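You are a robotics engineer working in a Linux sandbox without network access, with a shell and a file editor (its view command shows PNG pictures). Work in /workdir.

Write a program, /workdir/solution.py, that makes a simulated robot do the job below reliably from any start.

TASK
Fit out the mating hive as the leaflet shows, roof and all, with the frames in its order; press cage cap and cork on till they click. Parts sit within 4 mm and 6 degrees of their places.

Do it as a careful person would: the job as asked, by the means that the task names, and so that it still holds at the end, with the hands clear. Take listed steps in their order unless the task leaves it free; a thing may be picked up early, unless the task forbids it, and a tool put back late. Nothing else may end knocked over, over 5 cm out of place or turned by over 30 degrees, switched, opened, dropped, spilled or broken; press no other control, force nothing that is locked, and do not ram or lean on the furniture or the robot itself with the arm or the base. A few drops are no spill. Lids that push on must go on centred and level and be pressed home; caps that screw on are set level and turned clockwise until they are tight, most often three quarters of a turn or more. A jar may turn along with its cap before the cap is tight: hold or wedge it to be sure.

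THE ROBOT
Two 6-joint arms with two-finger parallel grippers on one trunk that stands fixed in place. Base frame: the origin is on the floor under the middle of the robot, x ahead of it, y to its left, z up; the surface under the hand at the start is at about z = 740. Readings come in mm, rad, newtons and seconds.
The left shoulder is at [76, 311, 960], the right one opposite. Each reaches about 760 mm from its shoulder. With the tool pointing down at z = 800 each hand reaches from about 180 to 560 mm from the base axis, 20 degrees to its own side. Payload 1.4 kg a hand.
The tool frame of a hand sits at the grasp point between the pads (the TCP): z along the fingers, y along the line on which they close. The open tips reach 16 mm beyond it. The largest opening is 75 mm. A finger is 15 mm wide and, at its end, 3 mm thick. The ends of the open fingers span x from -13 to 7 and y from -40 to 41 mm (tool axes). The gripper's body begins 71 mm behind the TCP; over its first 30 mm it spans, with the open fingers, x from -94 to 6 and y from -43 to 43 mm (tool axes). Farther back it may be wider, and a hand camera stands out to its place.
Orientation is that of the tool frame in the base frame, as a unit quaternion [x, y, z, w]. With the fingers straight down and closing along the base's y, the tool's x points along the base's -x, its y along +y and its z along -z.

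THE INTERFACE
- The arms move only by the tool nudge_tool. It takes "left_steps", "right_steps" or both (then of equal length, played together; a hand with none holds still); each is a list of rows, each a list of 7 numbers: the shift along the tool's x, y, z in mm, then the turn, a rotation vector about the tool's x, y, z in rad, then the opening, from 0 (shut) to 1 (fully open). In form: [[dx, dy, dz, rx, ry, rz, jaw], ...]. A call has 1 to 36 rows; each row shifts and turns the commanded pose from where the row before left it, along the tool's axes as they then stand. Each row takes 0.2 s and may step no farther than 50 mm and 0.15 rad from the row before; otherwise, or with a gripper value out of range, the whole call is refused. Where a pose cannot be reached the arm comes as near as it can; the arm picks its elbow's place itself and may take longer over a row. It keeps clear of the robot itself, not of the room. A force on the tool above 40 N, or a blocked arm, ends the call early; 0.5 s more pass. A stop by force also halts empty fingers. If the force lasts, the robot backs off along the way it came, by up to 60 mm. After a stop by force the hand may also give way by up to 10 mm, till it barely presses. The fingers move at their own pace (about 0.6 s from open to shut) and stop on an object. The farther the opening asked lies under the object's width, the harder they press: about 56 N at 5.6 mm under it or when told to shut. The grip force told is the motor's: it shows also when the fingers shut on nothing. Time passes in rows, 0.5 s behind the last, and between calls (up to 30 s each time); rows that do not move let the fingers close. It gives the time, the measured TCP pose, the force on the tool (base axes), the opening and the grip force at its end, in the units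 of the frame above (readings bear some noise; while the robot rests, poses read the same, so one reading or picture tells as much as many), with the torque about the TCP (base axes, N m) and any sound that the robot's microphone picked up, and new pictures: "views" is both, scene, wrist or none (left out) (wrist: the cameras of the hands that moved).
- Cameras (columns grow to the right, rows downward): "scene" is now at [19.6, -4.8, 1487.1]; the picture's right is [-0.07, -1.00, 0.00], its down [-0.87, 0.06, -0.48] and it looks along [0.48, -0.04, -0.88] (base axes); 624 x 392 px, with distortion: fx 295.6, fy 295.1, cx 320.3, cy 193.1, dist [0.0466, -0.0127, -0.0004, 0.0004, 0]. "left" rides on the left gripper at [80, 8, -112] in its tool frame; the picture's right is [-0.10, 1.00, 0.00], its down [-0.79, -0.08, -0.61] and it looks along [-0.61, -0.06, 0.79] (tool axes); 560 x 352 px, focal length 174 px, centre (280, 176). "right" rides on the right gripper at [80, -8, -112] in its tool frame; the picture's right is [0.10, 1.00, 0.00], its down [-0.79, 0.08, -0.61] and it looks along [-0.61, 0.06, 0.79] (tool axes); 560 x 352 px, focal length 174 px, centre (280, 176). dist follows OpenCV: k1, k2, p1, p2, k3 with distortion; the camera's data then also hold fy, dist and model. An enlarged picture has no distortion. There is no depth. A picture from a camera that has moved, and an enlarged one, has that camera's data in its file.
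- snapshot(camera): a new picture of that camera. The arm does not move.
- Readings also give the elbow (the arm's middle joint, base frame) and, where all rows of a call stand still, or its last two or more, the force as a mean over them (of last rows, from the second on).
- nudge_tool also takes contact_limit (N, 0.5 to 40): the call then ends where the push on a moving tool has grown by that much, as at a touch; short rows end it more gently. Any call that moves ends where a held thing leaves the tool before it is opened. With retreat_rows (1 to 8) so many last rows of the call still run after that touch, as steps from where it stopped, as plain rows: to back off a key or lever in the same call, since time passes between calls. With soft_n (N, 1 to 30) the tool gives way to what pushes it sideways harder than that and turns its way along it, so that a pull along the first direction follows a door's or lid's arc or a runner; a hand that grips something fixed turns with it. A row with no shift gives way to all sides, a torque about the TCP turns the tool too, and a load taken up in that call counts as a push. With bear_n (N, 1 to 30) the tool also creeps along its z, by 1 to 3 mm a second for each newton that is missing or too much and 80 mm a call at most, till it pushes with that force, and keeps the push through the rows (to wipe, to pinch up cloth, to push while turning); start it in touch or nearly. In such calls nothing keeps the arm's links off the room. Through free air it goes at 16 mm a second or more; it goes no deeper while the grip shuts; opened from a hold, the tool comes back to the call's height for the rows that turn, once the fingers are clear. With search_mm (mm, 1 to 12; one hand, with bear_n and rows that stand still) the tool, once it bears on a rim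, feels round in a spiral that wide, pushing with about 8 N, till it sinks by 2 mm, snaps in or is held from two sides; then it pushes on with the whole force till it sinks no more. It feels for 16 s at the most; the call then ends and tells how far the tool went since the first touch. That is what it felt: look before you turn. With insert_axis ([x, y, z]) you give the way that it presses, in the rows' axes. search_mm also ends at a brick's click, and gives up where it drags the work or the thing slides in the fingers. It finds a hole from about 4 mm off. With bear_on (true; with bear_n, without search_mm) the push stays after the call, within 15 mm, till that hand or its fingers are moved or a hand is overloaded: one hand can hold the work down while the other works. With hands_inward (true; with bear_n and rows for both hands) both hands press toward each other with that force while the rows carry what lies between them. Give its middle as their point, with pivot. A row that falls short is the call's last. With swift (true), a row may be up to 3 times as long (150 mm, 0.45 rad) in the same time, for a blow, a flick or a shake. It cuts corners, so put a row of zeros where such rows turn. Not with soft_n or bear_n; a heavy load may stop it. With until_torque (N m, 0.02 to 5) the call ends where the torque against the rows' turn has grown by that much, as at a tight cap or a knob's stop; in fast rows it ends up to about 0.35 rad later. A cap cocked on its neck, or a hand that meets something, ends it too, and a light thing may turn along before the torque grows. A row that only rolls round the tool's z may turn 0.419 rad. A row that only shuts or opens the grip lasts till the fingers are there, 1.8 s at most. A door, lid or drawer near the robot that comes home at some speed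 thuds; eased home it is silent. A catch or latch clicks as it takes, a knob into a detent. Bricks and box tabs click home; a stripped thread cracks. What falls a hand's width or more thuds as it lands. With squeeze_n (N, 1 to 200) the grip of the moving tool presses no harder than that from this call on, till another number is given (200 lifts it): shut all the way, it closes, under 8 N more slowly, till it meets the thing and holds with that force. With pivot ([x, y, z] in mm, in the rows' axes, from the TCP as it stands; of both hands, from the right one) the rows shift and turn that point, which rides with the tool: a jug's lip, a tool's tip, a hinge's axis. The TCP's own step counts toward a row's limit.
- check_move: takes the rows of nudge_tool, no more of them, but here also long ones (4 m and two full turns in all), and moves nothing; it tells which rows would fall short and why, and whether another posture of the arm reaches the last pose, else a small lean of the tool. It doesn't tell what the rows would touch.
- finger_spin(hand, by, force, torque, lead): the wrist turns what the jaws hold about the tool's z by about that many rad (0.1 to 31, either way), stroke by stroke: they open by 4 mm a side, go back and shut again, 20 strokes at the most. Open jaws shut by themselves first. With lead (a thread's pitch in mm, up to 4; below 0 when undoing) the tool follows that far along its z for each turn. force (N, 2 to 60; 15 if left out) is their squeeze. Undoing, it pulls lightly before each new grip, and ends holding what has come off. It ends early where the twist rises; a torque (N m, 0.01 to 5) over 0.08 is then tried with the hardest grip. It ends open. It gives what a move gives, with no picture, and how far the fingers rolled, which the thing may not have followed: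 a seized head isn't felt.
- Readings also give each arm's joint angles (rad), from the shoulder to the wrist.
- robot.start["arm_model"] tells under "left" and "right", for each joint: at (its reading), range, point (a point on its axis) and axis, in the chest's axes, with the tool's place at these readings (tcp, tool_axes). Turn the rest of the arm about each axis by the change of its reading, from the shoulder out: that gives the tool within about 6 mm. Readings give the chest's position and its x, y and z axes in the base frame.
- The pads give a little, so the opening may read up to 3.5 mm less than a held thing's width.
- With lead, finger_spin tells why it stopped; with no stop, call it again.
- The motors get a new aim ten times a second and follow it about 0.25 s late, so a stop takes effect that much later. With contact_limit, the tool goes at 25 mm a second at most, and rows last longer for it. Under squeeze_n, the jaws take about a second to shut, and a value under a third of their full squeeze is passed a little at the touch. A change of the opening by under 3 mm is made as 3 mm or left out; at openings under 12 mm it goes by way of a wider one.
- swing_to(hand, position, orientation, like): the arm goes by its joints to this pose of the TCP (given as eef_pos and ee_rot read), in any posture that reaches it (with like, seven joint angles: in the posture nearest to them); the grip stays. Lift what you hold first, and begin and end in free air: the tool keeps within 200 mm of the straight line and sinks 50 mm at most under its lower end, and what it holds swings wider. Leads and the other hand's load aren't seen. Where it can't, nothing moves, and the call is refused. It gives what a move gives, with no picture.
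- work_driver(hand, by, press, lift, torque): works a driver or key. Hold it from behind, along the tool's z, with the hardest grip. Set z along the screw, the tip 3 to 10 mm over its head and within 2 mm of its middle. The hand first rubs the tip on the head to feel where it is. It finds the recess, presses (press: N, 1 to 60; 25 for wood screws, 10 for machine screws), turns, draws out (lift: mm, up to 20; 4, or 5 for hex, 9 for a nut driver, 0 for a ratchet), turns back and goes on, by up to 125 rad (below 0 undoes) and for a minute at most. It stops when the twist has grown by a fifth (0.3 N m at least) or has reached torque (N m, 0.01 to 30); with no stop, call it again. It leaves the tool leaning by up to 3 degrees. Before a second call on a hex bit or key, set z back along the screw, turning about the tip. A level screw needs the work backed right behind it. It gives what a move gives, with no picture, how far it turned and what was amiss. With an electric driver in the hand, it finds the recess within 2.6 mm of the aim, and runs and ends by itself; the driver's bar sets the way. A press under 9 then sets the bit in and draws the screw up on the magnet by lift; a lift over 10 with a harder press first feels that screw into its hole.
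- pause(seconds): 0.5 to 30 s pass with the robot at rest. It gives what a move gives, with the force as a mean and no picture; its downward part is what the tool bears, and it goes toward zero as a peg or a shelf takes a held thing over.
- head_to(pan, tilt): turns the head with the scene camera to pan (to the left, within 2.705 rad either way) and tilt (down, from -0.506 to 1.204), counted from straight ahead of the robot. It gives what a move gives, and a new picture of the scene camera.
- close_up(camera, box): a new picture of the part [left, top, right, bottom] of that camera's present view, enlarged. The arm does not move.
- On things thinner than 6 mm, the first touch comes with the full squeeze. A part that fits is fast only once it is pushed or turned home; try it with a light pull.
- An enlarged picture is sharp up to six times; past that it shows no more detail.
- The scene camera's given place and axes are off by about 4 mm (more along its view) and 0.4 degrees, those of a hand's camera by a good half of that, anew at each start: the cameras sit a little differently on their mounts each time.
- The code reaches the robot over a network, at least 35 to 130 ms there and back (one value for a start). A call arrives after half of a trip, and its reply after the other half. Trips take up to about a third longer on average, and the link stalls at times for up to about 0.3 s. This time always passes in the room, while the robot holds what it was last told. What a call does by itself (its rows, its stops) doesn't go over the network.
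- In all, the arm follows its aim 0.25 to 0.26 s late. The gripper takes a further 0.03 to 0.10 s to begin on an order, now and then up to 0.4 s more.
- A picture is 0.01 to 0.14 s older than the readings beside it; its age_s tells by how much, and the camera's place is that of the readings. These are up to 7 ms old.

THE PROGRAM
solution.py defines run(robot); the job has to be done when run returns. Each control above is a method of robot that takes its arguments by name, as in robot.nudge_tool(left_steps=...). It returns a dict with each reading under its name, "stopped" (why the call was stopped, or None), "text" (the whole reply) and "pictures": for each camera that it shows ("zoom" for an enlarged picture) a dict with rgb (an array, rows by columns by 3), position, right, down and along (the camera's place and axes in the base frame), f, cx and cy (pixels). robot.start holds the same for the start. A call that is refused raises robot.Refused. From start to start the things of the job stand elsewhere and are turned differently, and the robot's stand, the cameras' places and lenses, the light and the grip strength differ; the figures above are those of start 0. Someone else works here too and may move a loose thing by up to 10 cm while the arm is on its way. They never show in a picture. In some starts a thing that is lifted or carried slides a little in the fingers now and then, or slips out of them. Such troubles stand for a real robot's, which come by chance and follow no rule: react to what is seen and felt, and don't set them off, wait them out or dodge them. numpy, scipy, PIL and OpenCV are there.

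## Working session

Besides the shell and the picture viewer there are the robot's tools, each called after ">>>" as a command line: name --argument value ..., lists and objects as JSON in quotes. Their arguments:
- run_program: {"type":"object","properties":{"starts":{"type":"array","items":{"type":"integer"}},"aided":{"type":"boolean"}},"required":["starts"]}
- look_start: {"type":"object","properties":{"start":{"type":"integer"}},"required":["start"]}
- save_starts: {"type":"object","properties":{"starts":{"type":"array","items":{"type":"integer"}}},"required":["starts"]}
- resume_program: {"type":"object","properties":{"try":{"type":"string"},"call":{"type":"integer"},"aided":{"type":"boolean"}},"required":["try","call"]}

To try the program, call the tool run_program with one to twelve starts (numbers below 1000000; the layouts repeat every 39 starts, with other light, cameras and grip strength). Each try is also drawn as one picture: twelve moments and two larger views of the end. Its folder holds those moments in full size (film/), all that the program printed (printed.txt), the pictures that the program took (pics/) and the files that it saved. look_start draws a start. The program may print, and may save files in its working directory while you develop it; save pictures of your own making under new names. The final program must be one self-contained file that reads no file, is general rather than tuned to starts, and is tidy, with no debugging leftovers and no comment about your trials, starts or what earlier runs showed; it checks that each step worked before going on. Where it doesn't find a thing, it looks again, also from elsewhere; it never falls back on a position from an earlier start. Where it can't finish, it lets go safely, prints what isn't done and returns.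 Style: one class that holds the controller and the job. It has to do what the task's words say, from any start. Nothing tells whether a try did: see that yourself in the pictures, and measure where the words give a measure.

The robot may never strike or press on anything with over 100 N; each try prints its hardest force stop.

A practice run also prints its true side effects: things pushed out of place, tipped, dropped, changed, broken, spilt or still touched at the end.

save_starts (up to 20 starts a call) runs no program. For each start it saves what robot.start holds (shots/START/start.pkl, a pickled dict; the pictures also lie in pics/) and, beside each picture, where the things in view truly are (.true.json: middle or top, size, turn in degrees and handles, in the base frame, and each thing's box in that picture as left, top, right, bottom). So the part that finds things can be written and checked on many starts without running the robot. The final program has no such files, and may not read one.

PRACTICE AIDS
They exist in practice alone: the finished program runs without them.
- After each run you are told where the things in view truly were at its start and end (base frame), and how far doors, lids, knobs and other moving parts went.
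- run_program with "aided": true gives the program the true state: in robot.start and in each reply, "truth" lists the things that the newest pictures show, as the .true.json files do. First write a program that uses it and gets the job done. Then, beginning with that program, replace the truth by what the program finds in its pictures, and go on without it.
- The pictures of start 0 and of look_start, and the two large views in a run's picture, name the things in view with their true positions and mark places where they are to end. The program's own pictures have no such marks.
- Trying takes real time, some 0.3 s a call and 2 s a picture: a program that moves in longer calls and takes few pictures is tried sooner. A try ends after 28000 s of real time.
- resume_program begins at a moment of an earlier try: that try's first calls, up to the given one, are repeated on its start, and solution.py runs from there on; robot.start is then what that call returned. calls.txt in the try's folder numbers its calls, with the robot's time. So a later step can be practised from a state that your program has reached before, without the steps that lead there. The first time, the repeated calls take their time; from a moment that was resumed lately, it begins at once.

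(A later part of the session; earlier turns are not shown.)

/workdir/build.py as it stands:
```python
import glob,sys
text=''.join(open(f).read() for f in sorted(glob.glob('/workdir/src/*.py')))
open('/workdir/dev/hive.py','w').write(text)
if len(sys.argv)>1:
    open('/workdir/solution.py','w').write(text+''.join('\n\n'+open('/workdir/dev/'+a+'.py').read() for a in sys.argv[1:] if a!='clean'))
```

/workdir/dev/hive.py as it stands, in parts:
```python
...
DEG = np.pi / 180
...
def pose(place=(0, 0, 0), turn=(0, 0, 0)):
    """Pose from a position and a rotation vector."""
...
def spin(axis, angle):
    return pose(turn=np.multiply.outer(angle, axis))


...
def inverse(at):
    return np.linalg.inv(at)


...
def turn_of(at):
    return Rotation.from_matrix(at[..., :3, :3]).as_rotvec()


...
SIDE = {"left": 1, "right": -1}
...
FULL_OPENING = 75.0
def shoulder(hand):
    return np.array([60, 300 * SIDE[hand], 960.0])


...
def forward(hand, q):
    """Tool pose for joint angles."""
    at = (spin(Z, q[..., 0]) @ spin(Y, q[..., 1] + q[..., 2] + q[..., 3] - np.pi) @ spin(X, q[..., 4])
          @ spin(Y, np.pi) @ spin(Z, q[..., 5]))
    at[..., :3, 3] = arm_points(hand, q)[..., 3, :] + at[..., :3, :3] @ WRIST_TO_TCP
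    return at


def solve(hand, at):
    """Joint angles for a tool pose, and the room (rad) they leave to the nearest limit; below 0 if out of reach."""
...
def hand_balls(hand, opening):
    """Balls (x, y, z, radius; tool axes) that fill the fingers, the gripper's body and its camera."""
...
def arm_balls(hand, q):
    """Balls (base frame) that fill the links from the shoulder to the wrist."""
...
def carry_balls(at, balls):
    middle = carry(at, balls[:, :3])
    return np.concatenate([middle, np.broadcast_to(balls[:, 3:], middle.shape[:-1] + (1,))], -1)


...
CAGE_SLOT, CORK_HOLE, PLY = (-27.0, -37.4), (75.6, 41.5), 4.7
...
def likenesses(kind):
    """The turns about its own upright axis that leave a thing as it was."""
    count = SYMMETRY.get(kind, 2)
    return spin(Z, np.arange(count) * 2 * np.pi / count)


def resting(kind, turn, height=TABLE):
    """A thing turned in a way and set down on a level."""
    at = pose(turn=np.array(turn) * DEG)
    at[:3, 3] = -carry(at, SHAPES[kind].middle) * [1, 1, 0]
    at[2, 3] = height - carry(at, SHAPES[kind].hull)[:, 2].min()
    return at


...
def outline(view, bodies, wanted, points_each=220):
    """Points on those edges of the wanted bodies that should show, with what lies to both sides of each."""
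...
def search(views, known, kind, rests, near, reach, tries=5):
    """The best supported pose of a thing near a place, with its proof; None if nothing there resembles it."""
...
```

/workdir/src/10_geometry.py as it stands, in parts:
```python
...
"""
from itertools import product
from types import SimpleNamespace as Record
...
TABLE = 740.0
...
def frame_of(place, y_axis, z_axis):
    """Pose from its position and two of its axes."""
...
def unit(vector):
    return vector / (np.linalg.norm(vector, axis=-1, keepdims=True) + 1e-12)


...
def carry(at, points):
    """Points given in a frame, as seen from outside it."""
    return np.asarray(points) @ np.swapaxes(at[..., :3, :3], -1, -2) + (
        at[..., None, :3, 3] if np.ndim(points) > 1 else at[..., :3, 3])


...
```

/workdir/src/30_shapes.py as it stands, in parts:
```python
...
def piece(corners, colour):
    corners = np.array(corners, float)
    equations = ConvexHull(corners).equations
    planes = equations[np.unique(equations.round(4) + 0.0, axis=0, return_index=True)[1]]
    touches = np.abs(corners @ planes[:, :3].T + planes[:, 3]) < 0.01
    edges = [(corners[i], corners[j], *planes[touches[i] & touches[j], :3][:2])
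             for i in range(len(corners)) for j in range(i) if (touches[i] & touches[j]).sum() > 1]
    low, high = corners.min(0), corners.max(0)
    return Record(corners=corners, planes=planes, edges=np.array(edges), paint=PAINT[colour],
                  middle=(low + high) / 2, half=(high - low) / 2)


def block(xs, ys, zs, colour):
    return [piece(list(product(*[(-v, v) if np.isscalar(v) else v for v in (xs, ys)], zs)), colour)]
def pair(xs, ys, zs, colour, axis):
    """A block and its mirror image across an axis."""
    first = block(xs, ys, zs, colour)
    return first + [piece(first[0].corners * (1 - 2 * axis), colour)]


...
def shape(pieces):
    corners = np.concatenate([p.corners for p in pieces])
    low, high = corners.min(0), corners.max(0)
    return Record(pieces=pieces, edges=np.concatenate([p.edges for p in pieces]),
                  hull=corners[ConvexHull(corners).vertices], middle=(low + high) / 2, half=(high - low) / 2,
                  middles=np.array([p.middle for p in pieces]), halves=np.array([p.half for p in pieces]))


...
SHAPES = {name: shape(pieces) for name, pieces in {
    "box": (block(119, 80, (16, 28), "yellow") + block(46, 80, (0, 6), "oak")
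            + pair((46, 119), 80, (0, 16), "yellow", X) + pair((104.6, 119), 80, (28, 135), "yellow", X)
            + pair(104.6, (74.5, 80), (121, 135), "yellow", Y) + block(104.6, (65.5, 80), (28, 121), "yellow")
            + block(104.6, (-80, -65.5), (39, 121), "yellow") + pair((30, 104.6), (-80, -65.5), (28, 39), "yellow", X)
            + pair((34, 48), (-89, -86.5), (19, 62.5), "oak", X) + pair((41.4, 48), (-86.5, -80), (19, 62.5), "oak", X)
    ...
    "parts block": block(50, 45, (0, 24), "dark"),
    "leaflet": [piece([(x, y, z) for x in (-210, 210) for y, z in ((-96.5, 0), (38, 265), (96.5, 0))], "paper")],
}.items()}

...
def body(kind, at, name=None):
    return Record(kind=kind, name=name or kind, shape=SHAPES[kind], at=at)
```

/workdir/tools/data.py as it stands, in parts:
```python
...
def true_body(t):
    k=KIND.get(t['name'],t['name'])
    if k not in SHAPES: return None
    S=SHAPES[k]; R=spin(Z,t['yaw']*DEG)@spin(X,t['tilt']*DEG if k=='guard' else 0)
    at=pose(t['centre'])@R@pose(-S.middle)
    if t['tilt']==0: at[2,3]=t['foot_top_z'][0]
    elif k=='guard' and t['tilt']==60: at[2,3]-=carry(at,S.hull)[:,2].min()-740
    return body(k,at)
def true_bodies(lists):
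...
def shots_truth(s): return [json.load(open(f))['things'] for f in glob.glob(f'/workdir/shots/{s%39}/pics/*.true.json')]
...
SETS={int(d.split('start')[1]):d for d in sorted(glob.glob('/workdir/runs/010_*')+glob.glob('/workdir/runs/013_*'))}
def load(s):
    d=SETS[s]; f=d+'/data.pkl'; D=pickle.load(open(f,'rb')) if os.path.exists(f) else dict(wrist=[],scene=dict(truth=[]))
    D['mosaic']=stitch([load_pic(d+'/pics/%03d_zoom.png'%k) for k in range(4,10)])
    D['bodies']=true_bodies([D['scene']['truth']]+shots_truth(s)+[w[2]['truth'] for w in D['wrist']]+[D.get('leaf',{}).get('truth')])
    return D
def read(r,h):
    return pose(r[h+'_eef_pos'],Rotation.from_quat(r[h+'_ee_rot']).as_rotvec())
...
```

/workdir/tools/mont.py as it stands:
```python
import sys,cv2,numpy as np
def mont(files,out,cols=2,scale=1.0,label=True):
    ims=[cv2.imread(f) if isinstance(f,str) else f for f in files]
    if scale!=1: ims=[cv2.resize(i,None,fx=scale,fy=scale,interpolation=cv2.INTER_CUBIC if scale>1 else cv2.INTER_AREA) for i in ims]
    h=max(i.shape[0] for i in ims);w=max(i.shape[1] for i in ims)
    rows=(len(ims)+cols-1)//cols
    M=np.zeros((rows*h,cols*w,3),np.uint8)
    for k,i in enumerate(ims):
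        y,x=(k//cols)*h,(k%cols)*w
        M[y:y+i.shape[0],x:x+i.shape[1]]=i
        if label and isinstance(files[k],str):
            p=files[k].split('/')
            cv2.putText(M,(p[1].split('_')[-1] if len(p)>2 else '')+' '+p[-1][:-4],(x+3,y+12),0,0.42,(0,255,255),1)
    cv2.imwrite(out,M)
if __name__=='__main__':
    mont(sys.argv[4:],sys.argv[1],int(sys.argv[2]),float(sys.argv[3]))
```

```bash
cd /workdir && cat > dev/exp_probe.py <<'E'
import pickle
def run(robot):
    log=[]
    try: go(robot,log)
    finally: pickle.dump(log,open('data.pkl','wb'))
def go(robot,log):
    rng=np.random.default_rng(int(robot.start['left_eef_pos'][1]*10))
    robot.swing_to(hand='right',position=[130,-560,1000],orientation=[0,1,0,0])
    T0=pose([420,200,1000])@spin(Y,np.pi-0.4)
    robot.swing_to(hand='left',position=T0[:3,3].tolist(),orientation=Rotation.from_matrix(T0[:3,:3]).as_quat().tolist())
    def row(a,b):
        s=inverse(a)@b; return [*s[:3,3].tolist(),*turn_of(s).tolist(),1]
    n=0
    while n<120:
        p=np.array([430,rng.uniform(-150,620),rng.uniform(755,960)]); az=np.arctan2(p[1]-300,200)
        T=pose(p)@spin(Z,az+rng.uniform(-.6,.6))@spin(Y,np.pi-rng.uniform(-15,65)*DEG)@spin(Z,rng.uniform(-1.6,1.6))
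        P=pose(np.outer(np.arange(34)*9,-X))@T; q,room=solve('left',P)
        if room[:18].min()<.1: continue
        k=np.argmax(room<.05) if room.min()<.05 else 34; P=P[:k]
        r=robot.check_move(left_steps=[row(T0,P[0])]+[row(a,b) for a,b in zip(P,P[1:])]); log.append((P,r['text'])); n+=1
        if n<4: print({k:v for k,v in r.items()})
E
python3 build.py exp_probe
```

```text
(no output)
```

>>> run_program --starts '[3]'

```text
start 3: the program ran to its end; ended at 16 s after 122 calls; force stops 0; side effects: none; picture: runs/015_start3/film.png
truly, at the start (base frame, mm): hive box middle [470.0, -21.0, 807.0], turned -21.0 degrees; landing board middle [550.0, 191.0, 753.0], turned 42.0 degrees; mouse guard middle [459.0, 441.0, 745.0], turned -176.0 degrees; foundation frame middle [290.0, 347.0, 797.0], turned -88.0 degrees; brood frame middle [292.0, 267.0, 797.0], turned -88.0 degrees; brood frame middle [289.0, 387.0, 797.0], turned -88.0 degrees; honey frame middle [291.0, 307.0, 797.0], turned -88.0 degrees; frame feeder middle [430.0, 514.0, 787.0], turned -85.0 degrees; feeder float middle [240.0, 89.0, 782.0], turned 17.0 degrees; crown board middle [302.0, -318.0, 755.0], turned -93.0 degrees; queen cage middle [648.0, 346.0, 776.0], turned 92.0 degrees; hive roof middle [506.0, -317.0, 773.0], turned -93.0 degrees; cage cap middle [261.0, -38.0, 746.0], turned 111.0 degrees; feed cork middle [254.0, -89.0, 752.0], turned -164.0 degrees; frame rack middle [292.0, 297.0, 787.0], turned -88.0 degrees; parts block middle [500.0, 360.0, 752.0], turned -90.0 degrees
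truly, at the end (base frame, mm): hive box middle [470.0, -21.0, 807.0], turned -21.0 degrees; landing board middle [550.0, 191.0, 753.0], turned 42.0 degrees; mouse guard middle [459.0, 441.0, 745.0], turned -176.0 degrees; foundation frame middle [290.0, 347.0, 797.0], turned -88.0 degrees; brood frame middle [292.0, 267.0, 797.0], turned -88.0 degrees; brood frame middle [289.0, 387.0, 797.0], turned -88.0 degrees; honey frame middle [291.0, 307.0, 797.0], turned -88.0 degrees; frame feeder middle [430.0, 514.0, 787.0], turned -85.0 degrees; feeder float middle [240.0, 89.0, 782.0], turned 17.0 degrees; crown board middle [302.0, -318.0, 755.0], turned -93.0 degrees; queen cage middle [648.0, 346.0, 776.0], turned 92.0 degrees; hive roof middle [506.0, -317.0, 773.0], turned -93.0 degrees; cage cap middle [261.0, -38.0, 746.0], turned 111.0 degrees; feed cork middle [254.0, -89.0, 752.0], turned -164.0 degrees; frame rack middle [292.0, 297.0, 787.0], turned -88.0 degrees; parts block middle [500.0, 360.0, 752.0], turned -90.0 degrees
{'stopped': None, 'text': "left hand would fall short: row 22, 23, 24, 25, 26, 27, 28, 29, 30, 31, 32, 33, 34 (row 22: the arm would meet the robot's body; short by 11.0 mm and 0.0 rad; no clear posture reaches the last pose from here)", 'left hand would fall short': "row 22, 23, 24, 25, 26, 27, 28, 29, 30, 31, 32, 33, 34 (row 22: the arm would meet the robot's body; short by 11.0 mm and 0.0 rad; no clear posture reaches the last pose from here)", 'pictures': {}}
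{'stopped': None, 'text': "left hand would fall short: row 25, 26, 27, 28, 29, 30, 31, 32 (row 25: the arm would meet the robot's body; short by 11.0 mm and 0.0 rad; no clear posture reaches the last pose from here)", 'left hand would fall short': "row 25, 26, 27, 28, 29, 30, 31, 32 (row 25: the arm would meet the robot's body; short by 11.0 mm and 0.0 rad; no clear posture reaches the last pose from here)", 'pictures': {}}
{'stopped': None, 'text': "left hand would fall short: row 25, 26, 27, 28, 29, 30, 31, 32, 33, 34 (row 25: the arm would meet the robot's body; short by 6.0 mm and 0.0 rad; no clear posture reaches the last pose from here)", 'left hand would fall short': "row 25, 26, 27, 28, 29, 30, 31, 32, 33, 34 (row 25: the arm would meet the robot's body; short by 6.0 mm and 0.0 rad; no clear posture reaches the last pose from here)", 'pictures': {}}
```

```bash
cd /workdir/tools && cat > pr.py <<'E'
from data import *
import re
from scipy.optimize import differential_evolution
L=pickle.load(open('/workdir/runs/015_start3/data.pkl','rb'))
HB=hand_balls('left',75); ok=[];bad=[];why={}
for P,t in L:
    m=re.search(r'\(row (\d+): ([^;]*);',t); k=int(m[1])-1 if m else len(P); w=m[2] if m else 'none'; why[w]=why.get(w,0)+1
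    B=np.concatenate([carry_balls(P,HB),arm_balls('left',solve('left',P)[0])[:,4:]],1)
    if k>0: ok.append(B[k-1])
    if m and 'body' in w and k>0: bad.append(B[k])
print(why); ok=np.array(ok);bad=np.array(bad)
def dist(B,p):
    x,z0,z1,y1,s=p
    dx=B[...,0]-(x-s*np.maximum(abs(B[...,1])-y1,0)); dz=np.maximum(B[...,2]-z1,z0-B[...,2])
    return (np.hypot(dx.clip(0),dz.clip(0))+np.minimum(np.maximum(dx,dz),0)-B[...,3])
def cost(p): return (np.minimum(dist(ok,p).min(1),0)**2).clip(0,900).sum()+(np.maximum(dist(bad,p).min(1),0)**2).clip(0,900).sum()
r=differential_evolution(cost,[(100,260),(600,890),(800,1000),(200,700),(0,3)],seed=0,maxiter=60); print(r.x,r.fun)
d=dist(bad,r.x); print(np.sort(d.min(1)).round(0)); print(np.sort(dist(ok,r.x).min(1)).round(0)[:60])
for i in np.argsort(-d.min(1))[:14]: print(d[i].min().round(),d[i].argmin(),len(HB),bad[i,d[i].argmin()])
d=dist(ok,r.x)
for i in np.argsort(d.min(1))[:8]: print('ok',d[i].min().round(),d[i].argmin(),ok[i,d[i].argmin()])
E
python3 pr.py
```

```text
{"the arm would meet the robot's body": 76, 'none': 44}
[204.83 890.   877.88 421.74   2.76] 10294.177819434231
[-23. -21. -17. -16. -16. -14. -11. -10. -10.  -9.  -7.  -7.  -7.  -7.  -7.  -7.  -6.  -6.  -6.  -6.  -6.  -6.  -5.  -5.  -5.  -5.  -5.  -5.  -5.  -5.  -5.  -4.  -4.
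  -4.  -4.  -4.  -3.  -3.  -3.  -3.  -1.  -1.  -1.  -1.  -1.   0.   1.   1.   2.   2.   3.   3.   4.   4.   4.   4.   5.   5.   6.   6.   6.   6.   7.   9.   9.  11.
  21.  25.  25.  26.  33.  33.  40.  52.  58.  59.]
[-17. -16. -15. -13. -10.  -8.  -7.  -7.  -7.  -7.  -7.  -7.  -7.  -6.  -6.  -6.  -6.  -6.  -5.  -5.  -5.  -5.  -5.  -5.  -4.  -4.  -4.  -4.  -4.  -3.  -3.  -3.  -3.
  -2.  -2.  -1.  -1.  -1.  -1.  -1.   0.   0.   0.   0.   0.   1.   1.   2.   2.   3.   3.   3.   4.   4.   4.   4.   4.   4.   5.   6.]
59.0 0 75 [123.75 335.32 938.23   1.5 ]
58.0 74 75 [147.01 300.74 953.84  18.  ]
52.0 28 75 [126.28 453.41 935.75   6.8 ]
40.0 0 75 [181.45 416.67 919.13   1.5 ]
33.0 1 75 [162.94 373.   912.23   1.5 ]
33.0 1 75 [141.26 264.27 911.93   1.5 ]
26.0 0 75 [159.51 242.81 905.42   1.5 ]
25.0 80 75 [244.57 215.48 927.22  38.  ]
25.0 0 75 [218.09 415.25 900.95   1.5 ]
21.0 29 75 [216.71 255.85 902.7    6.8 ]
11.0 71 75 [211.21 248.57 871.34   9.  ]
9.0 0 75 [210.25 237.15 886.67   1.5 ]
9.0 21 75 [211.3  194.49 889.15   4.2 ]
7.0 70 75 [211.48 418.21 875.68   9.  ]
ok -17.0 67 [196.92 419.89 892.48  32.  ]
ok -16.0 66 [218.94  57.12 885.62  32.  ]
ok -15.0 68 [206.94  27.13 894.43  32.  ]
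ok -13.0 66 [222.35  45.87 885.24  32.  ]
ok -10.0 73 [202.59 -37.03 884.01  16.  ]
ok -8.0 66 [226.91 304.49 886.52  32.  ]
ok -7.0 63 [ 185.58 -117.91  883.25   14.  ]
ok -7.0 66 [228.55 111.43 882.79  32.  ]
```

View /workdir/runs/015_start3/film.png

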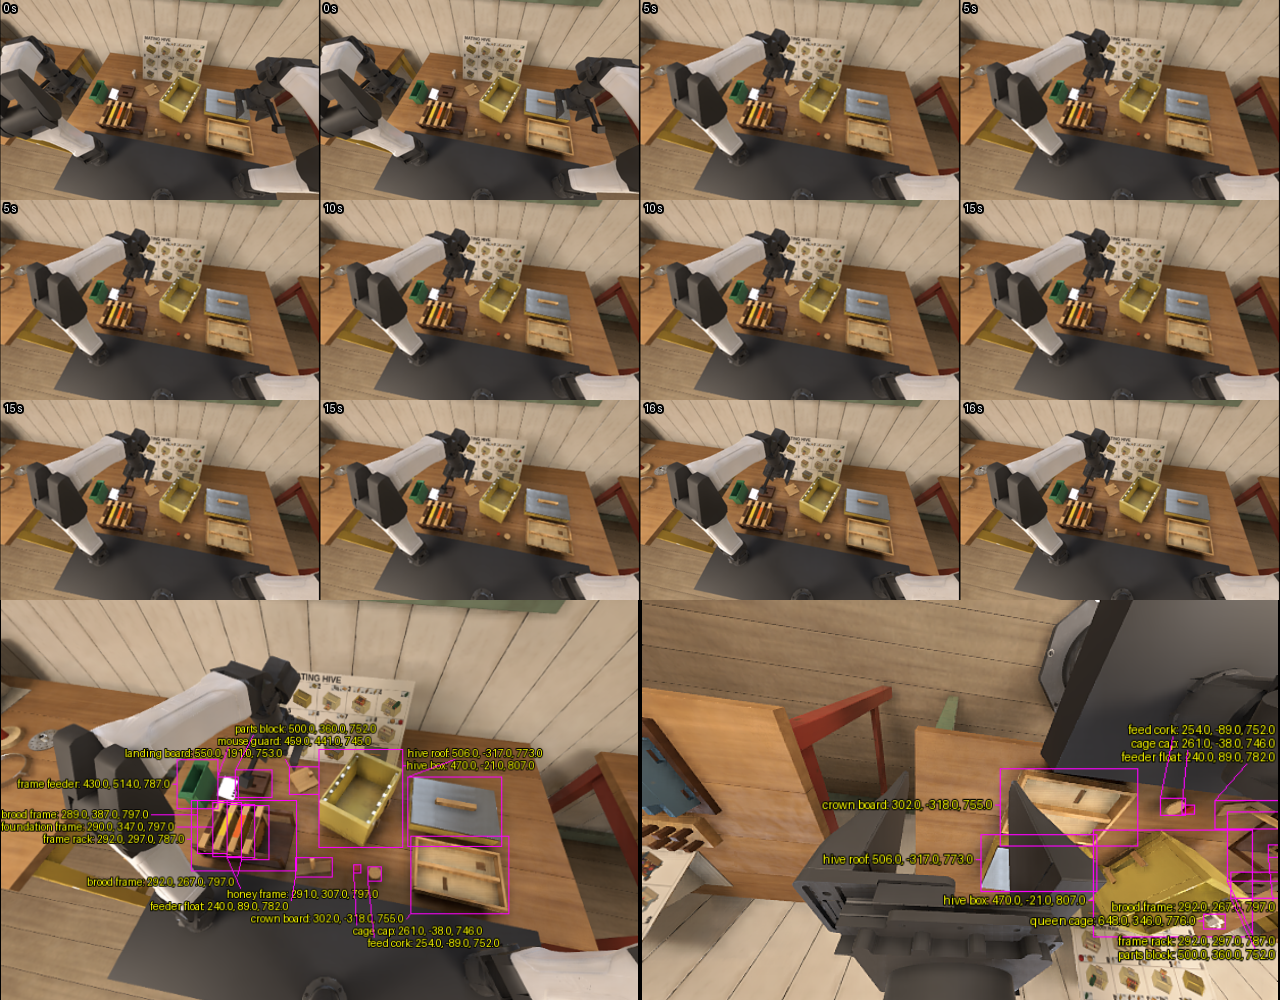

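```bash
cd /workdir && python3 - <<'E'
import re
s=open('src/30_shapes.py').read()
s=s.replace('''                  middle=(low + high) / 2, half=(high - low) / 2)


def block''','''                  middle=(low + high) / 2, half=(high - low) / 2, round=len(corners) > 8)


def block''')
s=s.replace('''                  middles=np.array([p.middle for p in pieces]), halves=np.array([p.half for p in pieces]))''',
'''                  middles=np.array([p.middle for p in pieces]), halves=np.array([p.half for p in pieces]),
                  round=np.array([p.round for p in pieces]))''')
s=s.replace('''    "leaflet": [piece([(x, y, z) for x in (-210, 210) for y, z in ((-96.5, 0), (38, 265), (96.5, 0))], "paper")],
''','''    "leaflet": block(210, 1, (0, 297), "paper"),
    "robot": (block((-200, 196), 416, (872, 888), "dark") + pair((-20, 140), (220, 380), (888, 1000), "dark", Y)
              + block((-80, 70), 70, (888, 1600), "dark")),
''')
open('src/30_shapes.py','w').write(s)
E
cat > src/60_plan.py <<'E'
# ---------------------------------------------------------------- clearances

ROBOT = body("robot", pose())


def gaps(balls, bodies, far=40.0):
    """Distance from each ball to the nearest body, up to a limit."""
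    flat = balls.reshape(-1, 4)
    least, bottoms = np.full(len(flat), far), flat[:, 2] - flat[:, 3] - far
    for thing in bodies:
        form = thing.shape
        near = np.flatnonzero(bottoms < carry(thing.at, form.hull)[:, 2].max())
        local = (flat[near, :3] - thing.at[:3, 3]) @ thing.at[:3, :3]
        close = (np.abs(local - form.middle) - form.half).max(1) - flat[near, 3] < least[near]
        near, offsets = near[close], np.abs(local[close, None] - form.middles)
        offsets[:, form.round, 0] = np.hypot(offsets[:, form.round, 0], offsets[:, form.round, 1])
        offsets[:, form.round, 1] = 0
        outside = offsets - form.halves
        distance = np.linalg.norm(outside.clip(0), axis=-1) + outside.max(-1).clip(max=0)
        least[near] = np.minimum(least[near], distance.min(1) - flat[near, 3])
    return least.reshape(balls.shape[:-1])


def over_table(balls):
    return (balls[..., 2] - balls[..., 3] - TABLE).min(-1)


def off_robot(balls):
    """How far the balls stay from where the robot's guard against itself begins."""
    return gaps(np.concatenate([balls[..., :3], balls[..., 3:].clip(20)], -1), [ROBOT]).min(-1)


def filling(kind):
    """Balls that fill a thing's outline."""
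    form = SHAPES[kind]
    counts = np.ceil(2 * form.half / np.clip(form.half.max() / 3.5, 12, 30)).astype(int)
    cell = form.half / counts
    middles = np.array(list(product(*[np.linspace(-h, h, n) for h, n in zip(form.half - cell, counts)]))) + form.middle
    balls = np.c_[middles, np.full(len(middles), 0.8 * np.linalg.norm(cell))]
    return balls[gaps(balls, [body(kind, pose())]) < 0]


# ---------------------------------------------------------------- grasps

def all_round(middle, width, cost=0):
    return [(middle, (np.cos(a), np.sin(a), 0), width, cost) for a in np.arange(8) * np.pi / 8]


# Where the fingers may pinch a thing: the middle, the line of closing, the width, and how poor a hold it is.
FRAME_PINCHES = ([((0, y, 87), X, 19, abs(y) / 20) for y in (-22, 0, 22)]
                 + [((0, y, 89), Z, 10, 5) for y in (-67, 67)] + [((0, y, 50), X, 19, 6) for y in (-54, 54)])
PINCHES = {
    "box": ([((x, 0, 122), X, 14.4, 0) for x in (-111.8, 111.8)]
            + [((x, y, 112), Y, 14.5, 1) for x in (-80, -45, -10, 25, 75) for y in (-72.7, 72.7)]),
    "guard": ([((0, -17, 47), X, 8, 0), ((0, -21, 52), X, 8, 1.5)]
              + [((x, -2, z), Y, 4, 0.5) for x, z in ((-22, 47), (22, 47), (-33, 38), (33, 38), (-34, 50), (34, 50))]),
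    "landing board": [((0, -30, 19), X, 14, 0), ((0, -30, 19), Y, 14, 0.3)],
    "foundation frame": FRAME_PINCHES, "brood frame": FRAME_PINCHES, "honey frame": FRAME_PINCHES,
    "feeder": ([((x, y, 82), X, 3.5, 0.5 + abs(y) / 20) for x in (-21.25, 21.25) for y in (-18, 0, 18)]
               + [((0, 0, 84), X, 46, 0)] + [((0, y, 89), Z, 10, 4) for y in (-66, 66)]),
    "float": all_round((0, 0, 74), 11.4) + all_round((0, 0, 40), 11.4, 1),
    "crown board": [((x, 0, 18), Y, 11, abs(x) / 25) for x in (-25, 0, 25)],
    "cage": ([((0, y, 61), X, 18, abs(y) / 10) for y in (-13, 0, 13)] + [((0, 0, 61), Y, 40, 0.5)]
             + all_round((0, 0, 70), 11.4, 2) + [((0, y, 40), X, 12, 1) for y in (-10, 10)] + [((0, 0, 30), Y, 34, 1)]),
    "cap": all_round((0, 0, 7), 19) + [((0, 0, 6), Z, 12, 1)],
    "cork": all_round((0, 0, 18), 35.6) + [((0, 0, 12), Z, 24, 1)],
    "roof": [((x, 0, 57), Y, 17, abs(x) / 10) for x in (-14, 0, 14)]}
SPARE_OPENINGS = np.array([9, 15, 26])
BACKING = pose(np.outer([0, 14, 32, 55], -Z))
HANDS = list(SIDE)


@cache
def grasps_of(kind):
    """All tool poses, in a thing's own axes, that pinch it and keep clear of its other parts."""
    options = []
    for middle, axis, width, cost in PINCHES[kind]:
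        across = np.cross(axis, Y if axis[2] else Z)
        for angle, flip, shallow in product(np.arange(30) * 12 * DEG, (1, -1), (1, 6, 10)):
            along = spin(np.array(axis), angle)[:3, :3] @ np.cross(axis, across)
            options.append((frame_of(middle - shallow * along, flip * np.array(axis), along), width, cost + shallow / 9))
    tools, widths, costs = (np.array(column) for column in zip(*options))
    own = np.array([gaps(carry_balls(tool @ BACKING, hand_balls("left", width + 8)), [body(kind, pose())]).min()
                    for tool, width in zip(tools, widths)])
    keep = own > 2
    lowest = np.array([carry_balls(tool, hand_balls("left", width + 9)) for tool, width in zip(tools, widths)])
    return Record(tools=tools[keep], widths=widths[keep], costs=(costs + (4 - own).clip(0) / 2)[keep], balls=lowest[keep])


def strain(room):
    """The cost of coming close to a joint's limit."""
    return np.where(room > 0.05, 2 * ((0.3 - room).clip(0) / 0.2) ** 2, np.inf)


def rough_costs(kind, ways, wanted):
    """For each way (poses of a thing, from its rest outward), hand and grasp: a cost that heeds only reach and table."""
    grasps = grasps_of(kind)
    costs = np.full((len(ways), 2, len(grasps.tools)), np.inf)
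    for row, way in zip(costs, ways):
        height = (grasps.balls[..., :3] @ way[0, 2, :3] - grasps.balls[..., 3]).min(1) + way[0, 2, 3] - TABLE
        for side, hand in enumerate(HANDS):
            some = np.flatnonzero((height > 0.5) & wanted[side])
            some = some[solve(hand, way[0] @ grasps.tools[some])[1] > 0.05]
            tools = np.array([way[0] @ grasps.tools[some] @ BACKING[-1], *(way[[0, -1], None] @ grasps.tools[some])])
            row[side, some] = strain(solve(hand, tools)[1].min(0)) + grasps.costs[some] + 1 + tools[1, :, 2, 2]
    return costs


def exact_costs(kind, way, hand, some, obstacles):
    """What nearness to other things adds to the cost of some grasps, and the best opening for each."""
    grasps = grasps_of(kind)
    empty, laden = way[0] @ grasps.tools[some, None] @ BACKING, way @ grasps.tools[some, None]
    q, room = solve(hand, np.concatenate([empty, laden], 1))
    links = arm_balls(hand, q)[..., 4:, :]

    def hands(tools, spare):
        return np.array([carry_balls(at, hand_balls(hand, width + spare)) for at, width in zip(tools, grasps.widths[some])])

    def clearance(balls):
        return gaps(balls, obstacles, 14.0).min((1, 2))

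    closed, bulk = hands(laden, 0), hands(empty, 0)
    margins = np.array([np.minimum(clearance(hands(empty, spare)), spare / 2) for spare in SPARE_OPENINGS])
    margin = np.minimum(margins.max(0), np.minimum(clearance(closed), clearance(links) - 4))
    own = off_robot(np.concatenate([np.concatenate([bulk, closed], 1), links], 2)).min(1)
    allowed = (margin > 1.5) & (own > 3) & (room.min(1) > 0.05) & (over_table(links).min(1) > 10)
    return (np.where(allowed, ((8 - margin).clip(0) / 4) ** 2 + (15 - own).clip(0) / 6, np.inf),
            np.minimum(grasps.widths[some] + SPARE_OPENINGS[margins.argmax(0)], FULL_OPENING))


def choose_moves(kind, start, goals, stops, obstacles):
    """The best chain of moves that takes a thing along one of the goal ways, by as few stops as will do.

    Each move tells the hand, the grasp, the ways that it leaves and joins, and the opening at both.
    """
    ways, count = [start] + goals, len(grasps_of(kind).tools)
    costs = rough_costs(kind, ways, np.ones((2, count), bool)).reshape(len(ways), -1)
    openings, ends = np.zeros_like(costs), np.arange(1, len(ways))

    def make_exact(row, merits):
        best = [o for o in np.argsort(merits)[:400] if np.isfinite(merits[o]) and not openings[row, o]][:30]
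        for side, hand in enumerate(HANDS):
            some = np.array([option for option in best if option // count == side], int)
            if len(some):
                extra, openings[row, some] = exact_costs(kind, ways[row], hand, some % count, obstacles)
                costs[row, some] += extra

    def best_chain(length):
        layers, reached = [np.array([0])] + [np.arange(ends[-1] + 1, len(ways))] * (length - 1) + [ends], [np.zeros(1)]
        holding = []
        for here, there in zip(layers, layers[1:]):
            holding.append((reached[-1][:, None] + costs[here]).min(0))
            reached.append((holding[-1] + costs[there]).min(1))
        row, chain = ends[reached[-1].argmin()], []
        for layer, held, before in zip(layers[-2::-1], holding[::-1], reached[-2::-1]):
            merits = held + costs[row]
            source = layer[(before + costs[layer, merits.argmin()]).argmin()]
            chain.insert(0, (source, row, merits.argmin(), costs[source] + costs[row]))
            row = source
        return reached[-1].min(), chain

    for length in (1, 2, 3):
        if length == 2:
            extra = stops()
            if not extra or np.isinf(costs[0]).all() or np.isinf(costs[ends]).all():
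                return None
            ways += extra
            costs = np.r_[costs, rough_costs(kind, extra, np.ones((2, count), bool)).reshape(len(extra), -1)]
            openings = np.r_[openings, np.zeros((len(extra), 2 * count))]
        for _ in range(60):
            total, chain = best_chain(length)
            if np.isinf(total):
                break
            unsure = [(row, merits) for *rows, option, merits in chain for row in rows if not openings[row, option]]
            if not unsure:
                return [Record(hand=HANDS[option // count], tool=grasps_of(kind).tools[option % count], cost=total,
                               width=grasps_of(kind).widths[option % count], leave=ways[source], join=ways[row],
                               openings=openings[[source, row], option], last=row in ends)
                        for source, row, option, _ in chain]
            for row, merits in unsure:
                make_exact(row, merits)
    return None


# ---------------------------------------------------------------- paths through free air

def span(hand, first, second):
    """A measure (mm) of the way between two postures."""
    levers = np.array([480, 480, 400, 330, 300, 260])
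    return np.linalg.norm((first - second) * levers, axis=-1)


def find_path(hand, start, end, clearance):
    """Postures from start to end whose straight joins keep clear; clearance gives the margin of postures."""
    def detours(q):
        at = forward(hand, q)
        inward = unit((shoulder(hand) - at[:3, 3]) * [1, 1, 0])
        aside = np.cross(Z, inward)
        moved = [pose(at[:3, 3] + up * Z + back * inward + across * aside, pitch * aside) @ pose(-at[:3, 3]) @ at
                 for up, back, across, pitch in product((0, 35, 80, 130, 190), (-70, 0, 60, 140), (-90, 0, 90), (0, 0.45))]
        postures, room = solve(hand, np.array(moved))
        postures = np.r_[[q], postures[room > 0.06]]
        return postures[np.argsort(span(hand, q, postures))]

    def clear(firsts, seconds, wanted):
        firsts, seconds = np.broadcast_arrays(firsts, seconds)
        shares = np.linspace(0, 1, int(span(hand, firsts, seconds).max() / 18) + 2)[:, None, None]
        postures = firsts + shares * (seconds - firsts)
        needed = np.minimum(*(margin + 0.2 * span(hand, postures, q) - 1.5 for margin, q in zip(at_ends, (start, end))))
        return (clearance(postures) >= needed.clip(max=wanted)).all(0)

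    at_ends = clearance(np.array([start, end]))
    for wanted in (28, 14):
        if clear(start[None], end[None], wanted)[0]:
            return np.array([start, end])
        outs, ins = (vias[clear(q[None], vias, wanted)] for q, vias in ((start, detours(start)), (end, detours(end))))
        lengths = (span(hand, start, outs)[:, None] + span(hand, outs[:, None], ins) + span(hand, ins, end)
                   + 40 * (np.arange(len(outs))[:, None] > 0) + 40 * (np.arange(len(ins)) > 0))
        order = np.argsort(lengths, axis=None)
        order = np.r_[order[:60], order[60::max(1, len(order) // 200)]]
        for batch in np.array_split(order, len(order) // 15 + 1):
            first, second = np.unravel_index(batch, lengths.shape)
            for k in np.flatnonzero(clear(outs[first], ins[second], wanted))[:1] if len(batch) else ():
                return np.array([start, outs[first[k]], ins[second[k]], end])
    return None


E
sed -i 's/^from itertools import product/from functools import cache\nfrom itertools import product/' src/10_geometry.py
python3 - <<'E'
import re,glob,json
# all truths seen in run replies are not stored; gather per-layout truth from shots and run data
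import sys; sys.path[:0]=['/workdir/tools']
import os; os.system('python3 build.py')
from data import *
for s in range(39):
    B=true_bodies(shots_truth(s)) if s not in SETS else load(s)['bodies']
    have={b.kind for b in B}; print(s,[k for k in SHAPES if k not in have and k!='robot'],end='; ')
t=[t for L in shots_truth(0) for t in L if t['name']=='leaflet'][0]; print(t)
E
```

```text
0 ['leaflet']; 1 []; 2 []; 3 []; 4 ['parts block', 'leaflet']; 5 ['parts block', 'leaflet']; 6 ['cap', 'parts block', 'leaflet']; 7 ['leaflet']; 8 ['leaflet']; 9 []; 10 []; 11 []; 12 []; 13 ['leaflet']; 14 []; 15 []; 16 []; 17 ['leaflet']; 18 ['parts block', 'leaflet']; 19 ['leaflet']; 20 []; 21 ['parts block', 'leaflet']; 22 ['cork', 'leaflet']; 23 ['leaflet']; 24 ['leaflet']; 25 ['leaflet']; 26 []; 27 ['parts block', 'leaflet']; 28 ['parts block', 'leaflet']; 29 []; 30 ['parts block', 'leaflet']; 31 ['leaflet']; 32 ['leaflet']; 33 ['leaflet']; 34 ['leaflet']; 35 ['cap', 'leaflet']; 36 ['cap', 'leaflet']; 37 ['leaflet']; 38 ['cap', 'leaflet']; Traceback (most recent call last):
  File "<stdin>", line 9, in <module>
IndexError: list index out of range
```

```bash
cd /workdir && cat > src/65_steps.py <<'E'
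# ---------------------------------------------------------------- the leaflet's steps

def step(name, kind, base, place, way):
    """A part, its seat on a base, and the offsets from the seat by which it gets there (last one first)."""
    return Record(name=name, kind=kind, base=base, seat=pose(place), way=np.array([(0, 0, 0), *way], float))


def upward(*heights):
    return np.outer(heights, Z)


STEPS = [
    step("guard", "guard", "box", (0, -81, 26), [(0, 0, 20), (0, 0, 42), (0, -25, 50)]),
    step("landing board", "landing board", "box", (0, -80.5, 6.3), [(0, -20, 0), (0, -45, 0), (0, -60, 22)]),
    step("foundation frame", "foundation frame", "box", (-80.2, 0, 37), upward(19, 60, 116)),
    step("brood frame", "brood frame", "box", (-45.1, 0, 37), upward(19, 60, 116)),
    step("second brood frame", "brood frame", "box", (-10, 0, 37), upward(19, 60, 116)),
    step("honey frame", "honey frame", "box", (25.1, 0, 37), upward(19, 60, 116)),
    step("feeder", "feeder", "box", (75, 0, 37), upward(19, 60, 116)),
    step("float", "float", "feeder", (0, 0, 3), upward(50, 96, 112)),
    step("crown board", "crown board", "box", (0, 0, 135), upward(6, 25)),
    step("cage", "cage", "crown board", (*CAGE_SLOT, PLY - 56), upward(30, 60, 98)),
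    step("cork", "cork", "crown board", (*CORK_HOLE, PLY - 10), upward(14, 52)),
    step("cap", "cap", "cage", (0, 0, 65), upward(12, 40)),
    step("roof", "roof", "crown board", (0, 0, -11), upward(20, 46, 60))]

# How a thing may lie on the table (degrees about its own axes); it is set down in the first ones.
RESTS = {"guard": [(-90, 0, 0), (60, 0, 0)], "leaflet": [(-26.8, 0, 0)]}


def rests_of(kind):
    return [resting(kind, turn) for turn in RESTS.get(kind, [(0, 0, 0)])]


def seat_ways(step, base):
    """The ways to a part's seat, one for each turn of it that looks alike."""
    return [base @ pose(step.way) @ step.seat @ turn for turn in likenesses(step.kind)]


def lifting_way(at, height):
    return pose(upward(0, height / 3, 2 * height / 3, height)) @ at
E
python3 - <<'E'
s=open('/workdir/tools/data.py').read()
s=s.replace("    if t['tilt']==0: at[2,3]","    if k=='leaflet': return body(k,pose(np.r_[t['centre'][:2],740])@spin(Z,t['yaw']*DEG)@pose([0,-96.5,0],[-26.8*DEG,0,0]))\n    if t['tilt']==0: at[2,3]")
s+='''
def layout(s):
    B=true_bodies(shots_truth(s)) if s not in SETS else load(s)['bodies']
    W={b.name.replace('brood frame 2','second brood frame'):b for b in B}
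    for n,b in W.items(): b.name=n
    return W
def layouts():
    f='/workdir/dev/layouts.pkl'
    if not os.path.exists(f): pickle.dump([{n:(b.kind,b.at) for n,b in layout(s).items()} for s in range(39)],open(f,'wb'))
    return [{n:body(k,at,n) for n,(k,at) in L.items()} for L in pickle.load(open(f,'rb'))]
'''
open('/workdir/tools/data.py','w').write(s)
E
cat > tools/p1.py <<'E'
from data import *
t=time.time(); print({k:len(grasps_of(k).tools) for k in PINCHES},time.time()-t)
Ls=layouts()
for s,W in enumerate(Ls):
    line=''
    for k in PINCHES:
        if k not in W: continue
        b=W[k]; racked=b.at[2,3]>746 and ('frame' in k or k=='feeder'); way=lifting_way(b.at,112 if racked else 1 if k=='box' else 30)
        obs=[o for o in W.values() if o is not b and not (k=='roof' and o.kind=='crown board')]
        c=rough_costs(k,[way],np.ones((2,len(grasps_of(k).tools)),bool))[0]; res=[]
        for i,h in enumerate(HANDS):
            some=np.argsort(c[i])[:150]; some=some[np.isfinite(c[i,some])]
            e=c[i,some]+exact_costs(k,way,h,some,obs)[0] if len(some) else np.array([np.inf]); res.append(e.min())
        if min(res)>4: line+=' %s %.1f%s'%(k,min(res),'' if np.isfinite(c).any() else '(reach)')
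    print(s,line)
E
python3 build.py; cd tools; time python3 p1.py
```

```text
{'box': 364, 'guard': 786, 'landing board': 55, 'foundation frame': 472, 'brood frame': 472, 'honey frame': 472, 'feeder': 304, 'float': 1708, 'crown board': 88, 'cage': 914, 'cap': 1620, 'cork': 1620, 'roof': 62} 6.575162410736084
0  guard inf(reach) landing board inf float inf
1  guard inf(reach) landing board inf(reach) cage inf(reach) roof inf(reach)
2  guard inf cap inf(reach) roof inf(reach)
3  guard inf
4  guard inf(reach) landing board inf
5  guard inf(reach) landing board inf roof inf(reach)
6  guard inf landing board inf roof inf(reach)
7  guard inf(reach) landing board inf roof inf(reach)
8  guard 4.3 landing board inf roof inf(reach)
9  cap inf(reach) cork inf
10  float inf
11  cage inf cap inf cork inf
12  cage inf roof inf(reach)
13  guard inf(reach) roof inf(reach)
14 
15  guard inf(reach) cap inf(reach)
16  guard inf landing board inf(reach) cage inf(reach) roof inf(reach)
17  landing board inf roof inf(reach)
18  landing board inf roof inf(reach)
19  guard inf
20  guard inf(reach)
21  guard inf landing board 6.2 roof inf(reach)
22  guard inf roof inf(reach)
23  guard inf(reach) cap inf
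24 
25 
26  guard inf landing board inf
27  guard inf(reach) landing board inf roof inf(reach)
28  guard inf(reach) landing board inf roof inf(reach)
29  landing board inf cap inf(reach)
30  guard inf(reach) roof inf(reach)
31 
32 
33  guard inf
34  guard inf(reach)
35  roof 4.2
36  guard 4.1 landing board inf roof inf(reach)
37  guard inf
38  guard inf landing board inf(reach)
real	0m50.639s
user	0m52.833s
sys	0m0.712s
```

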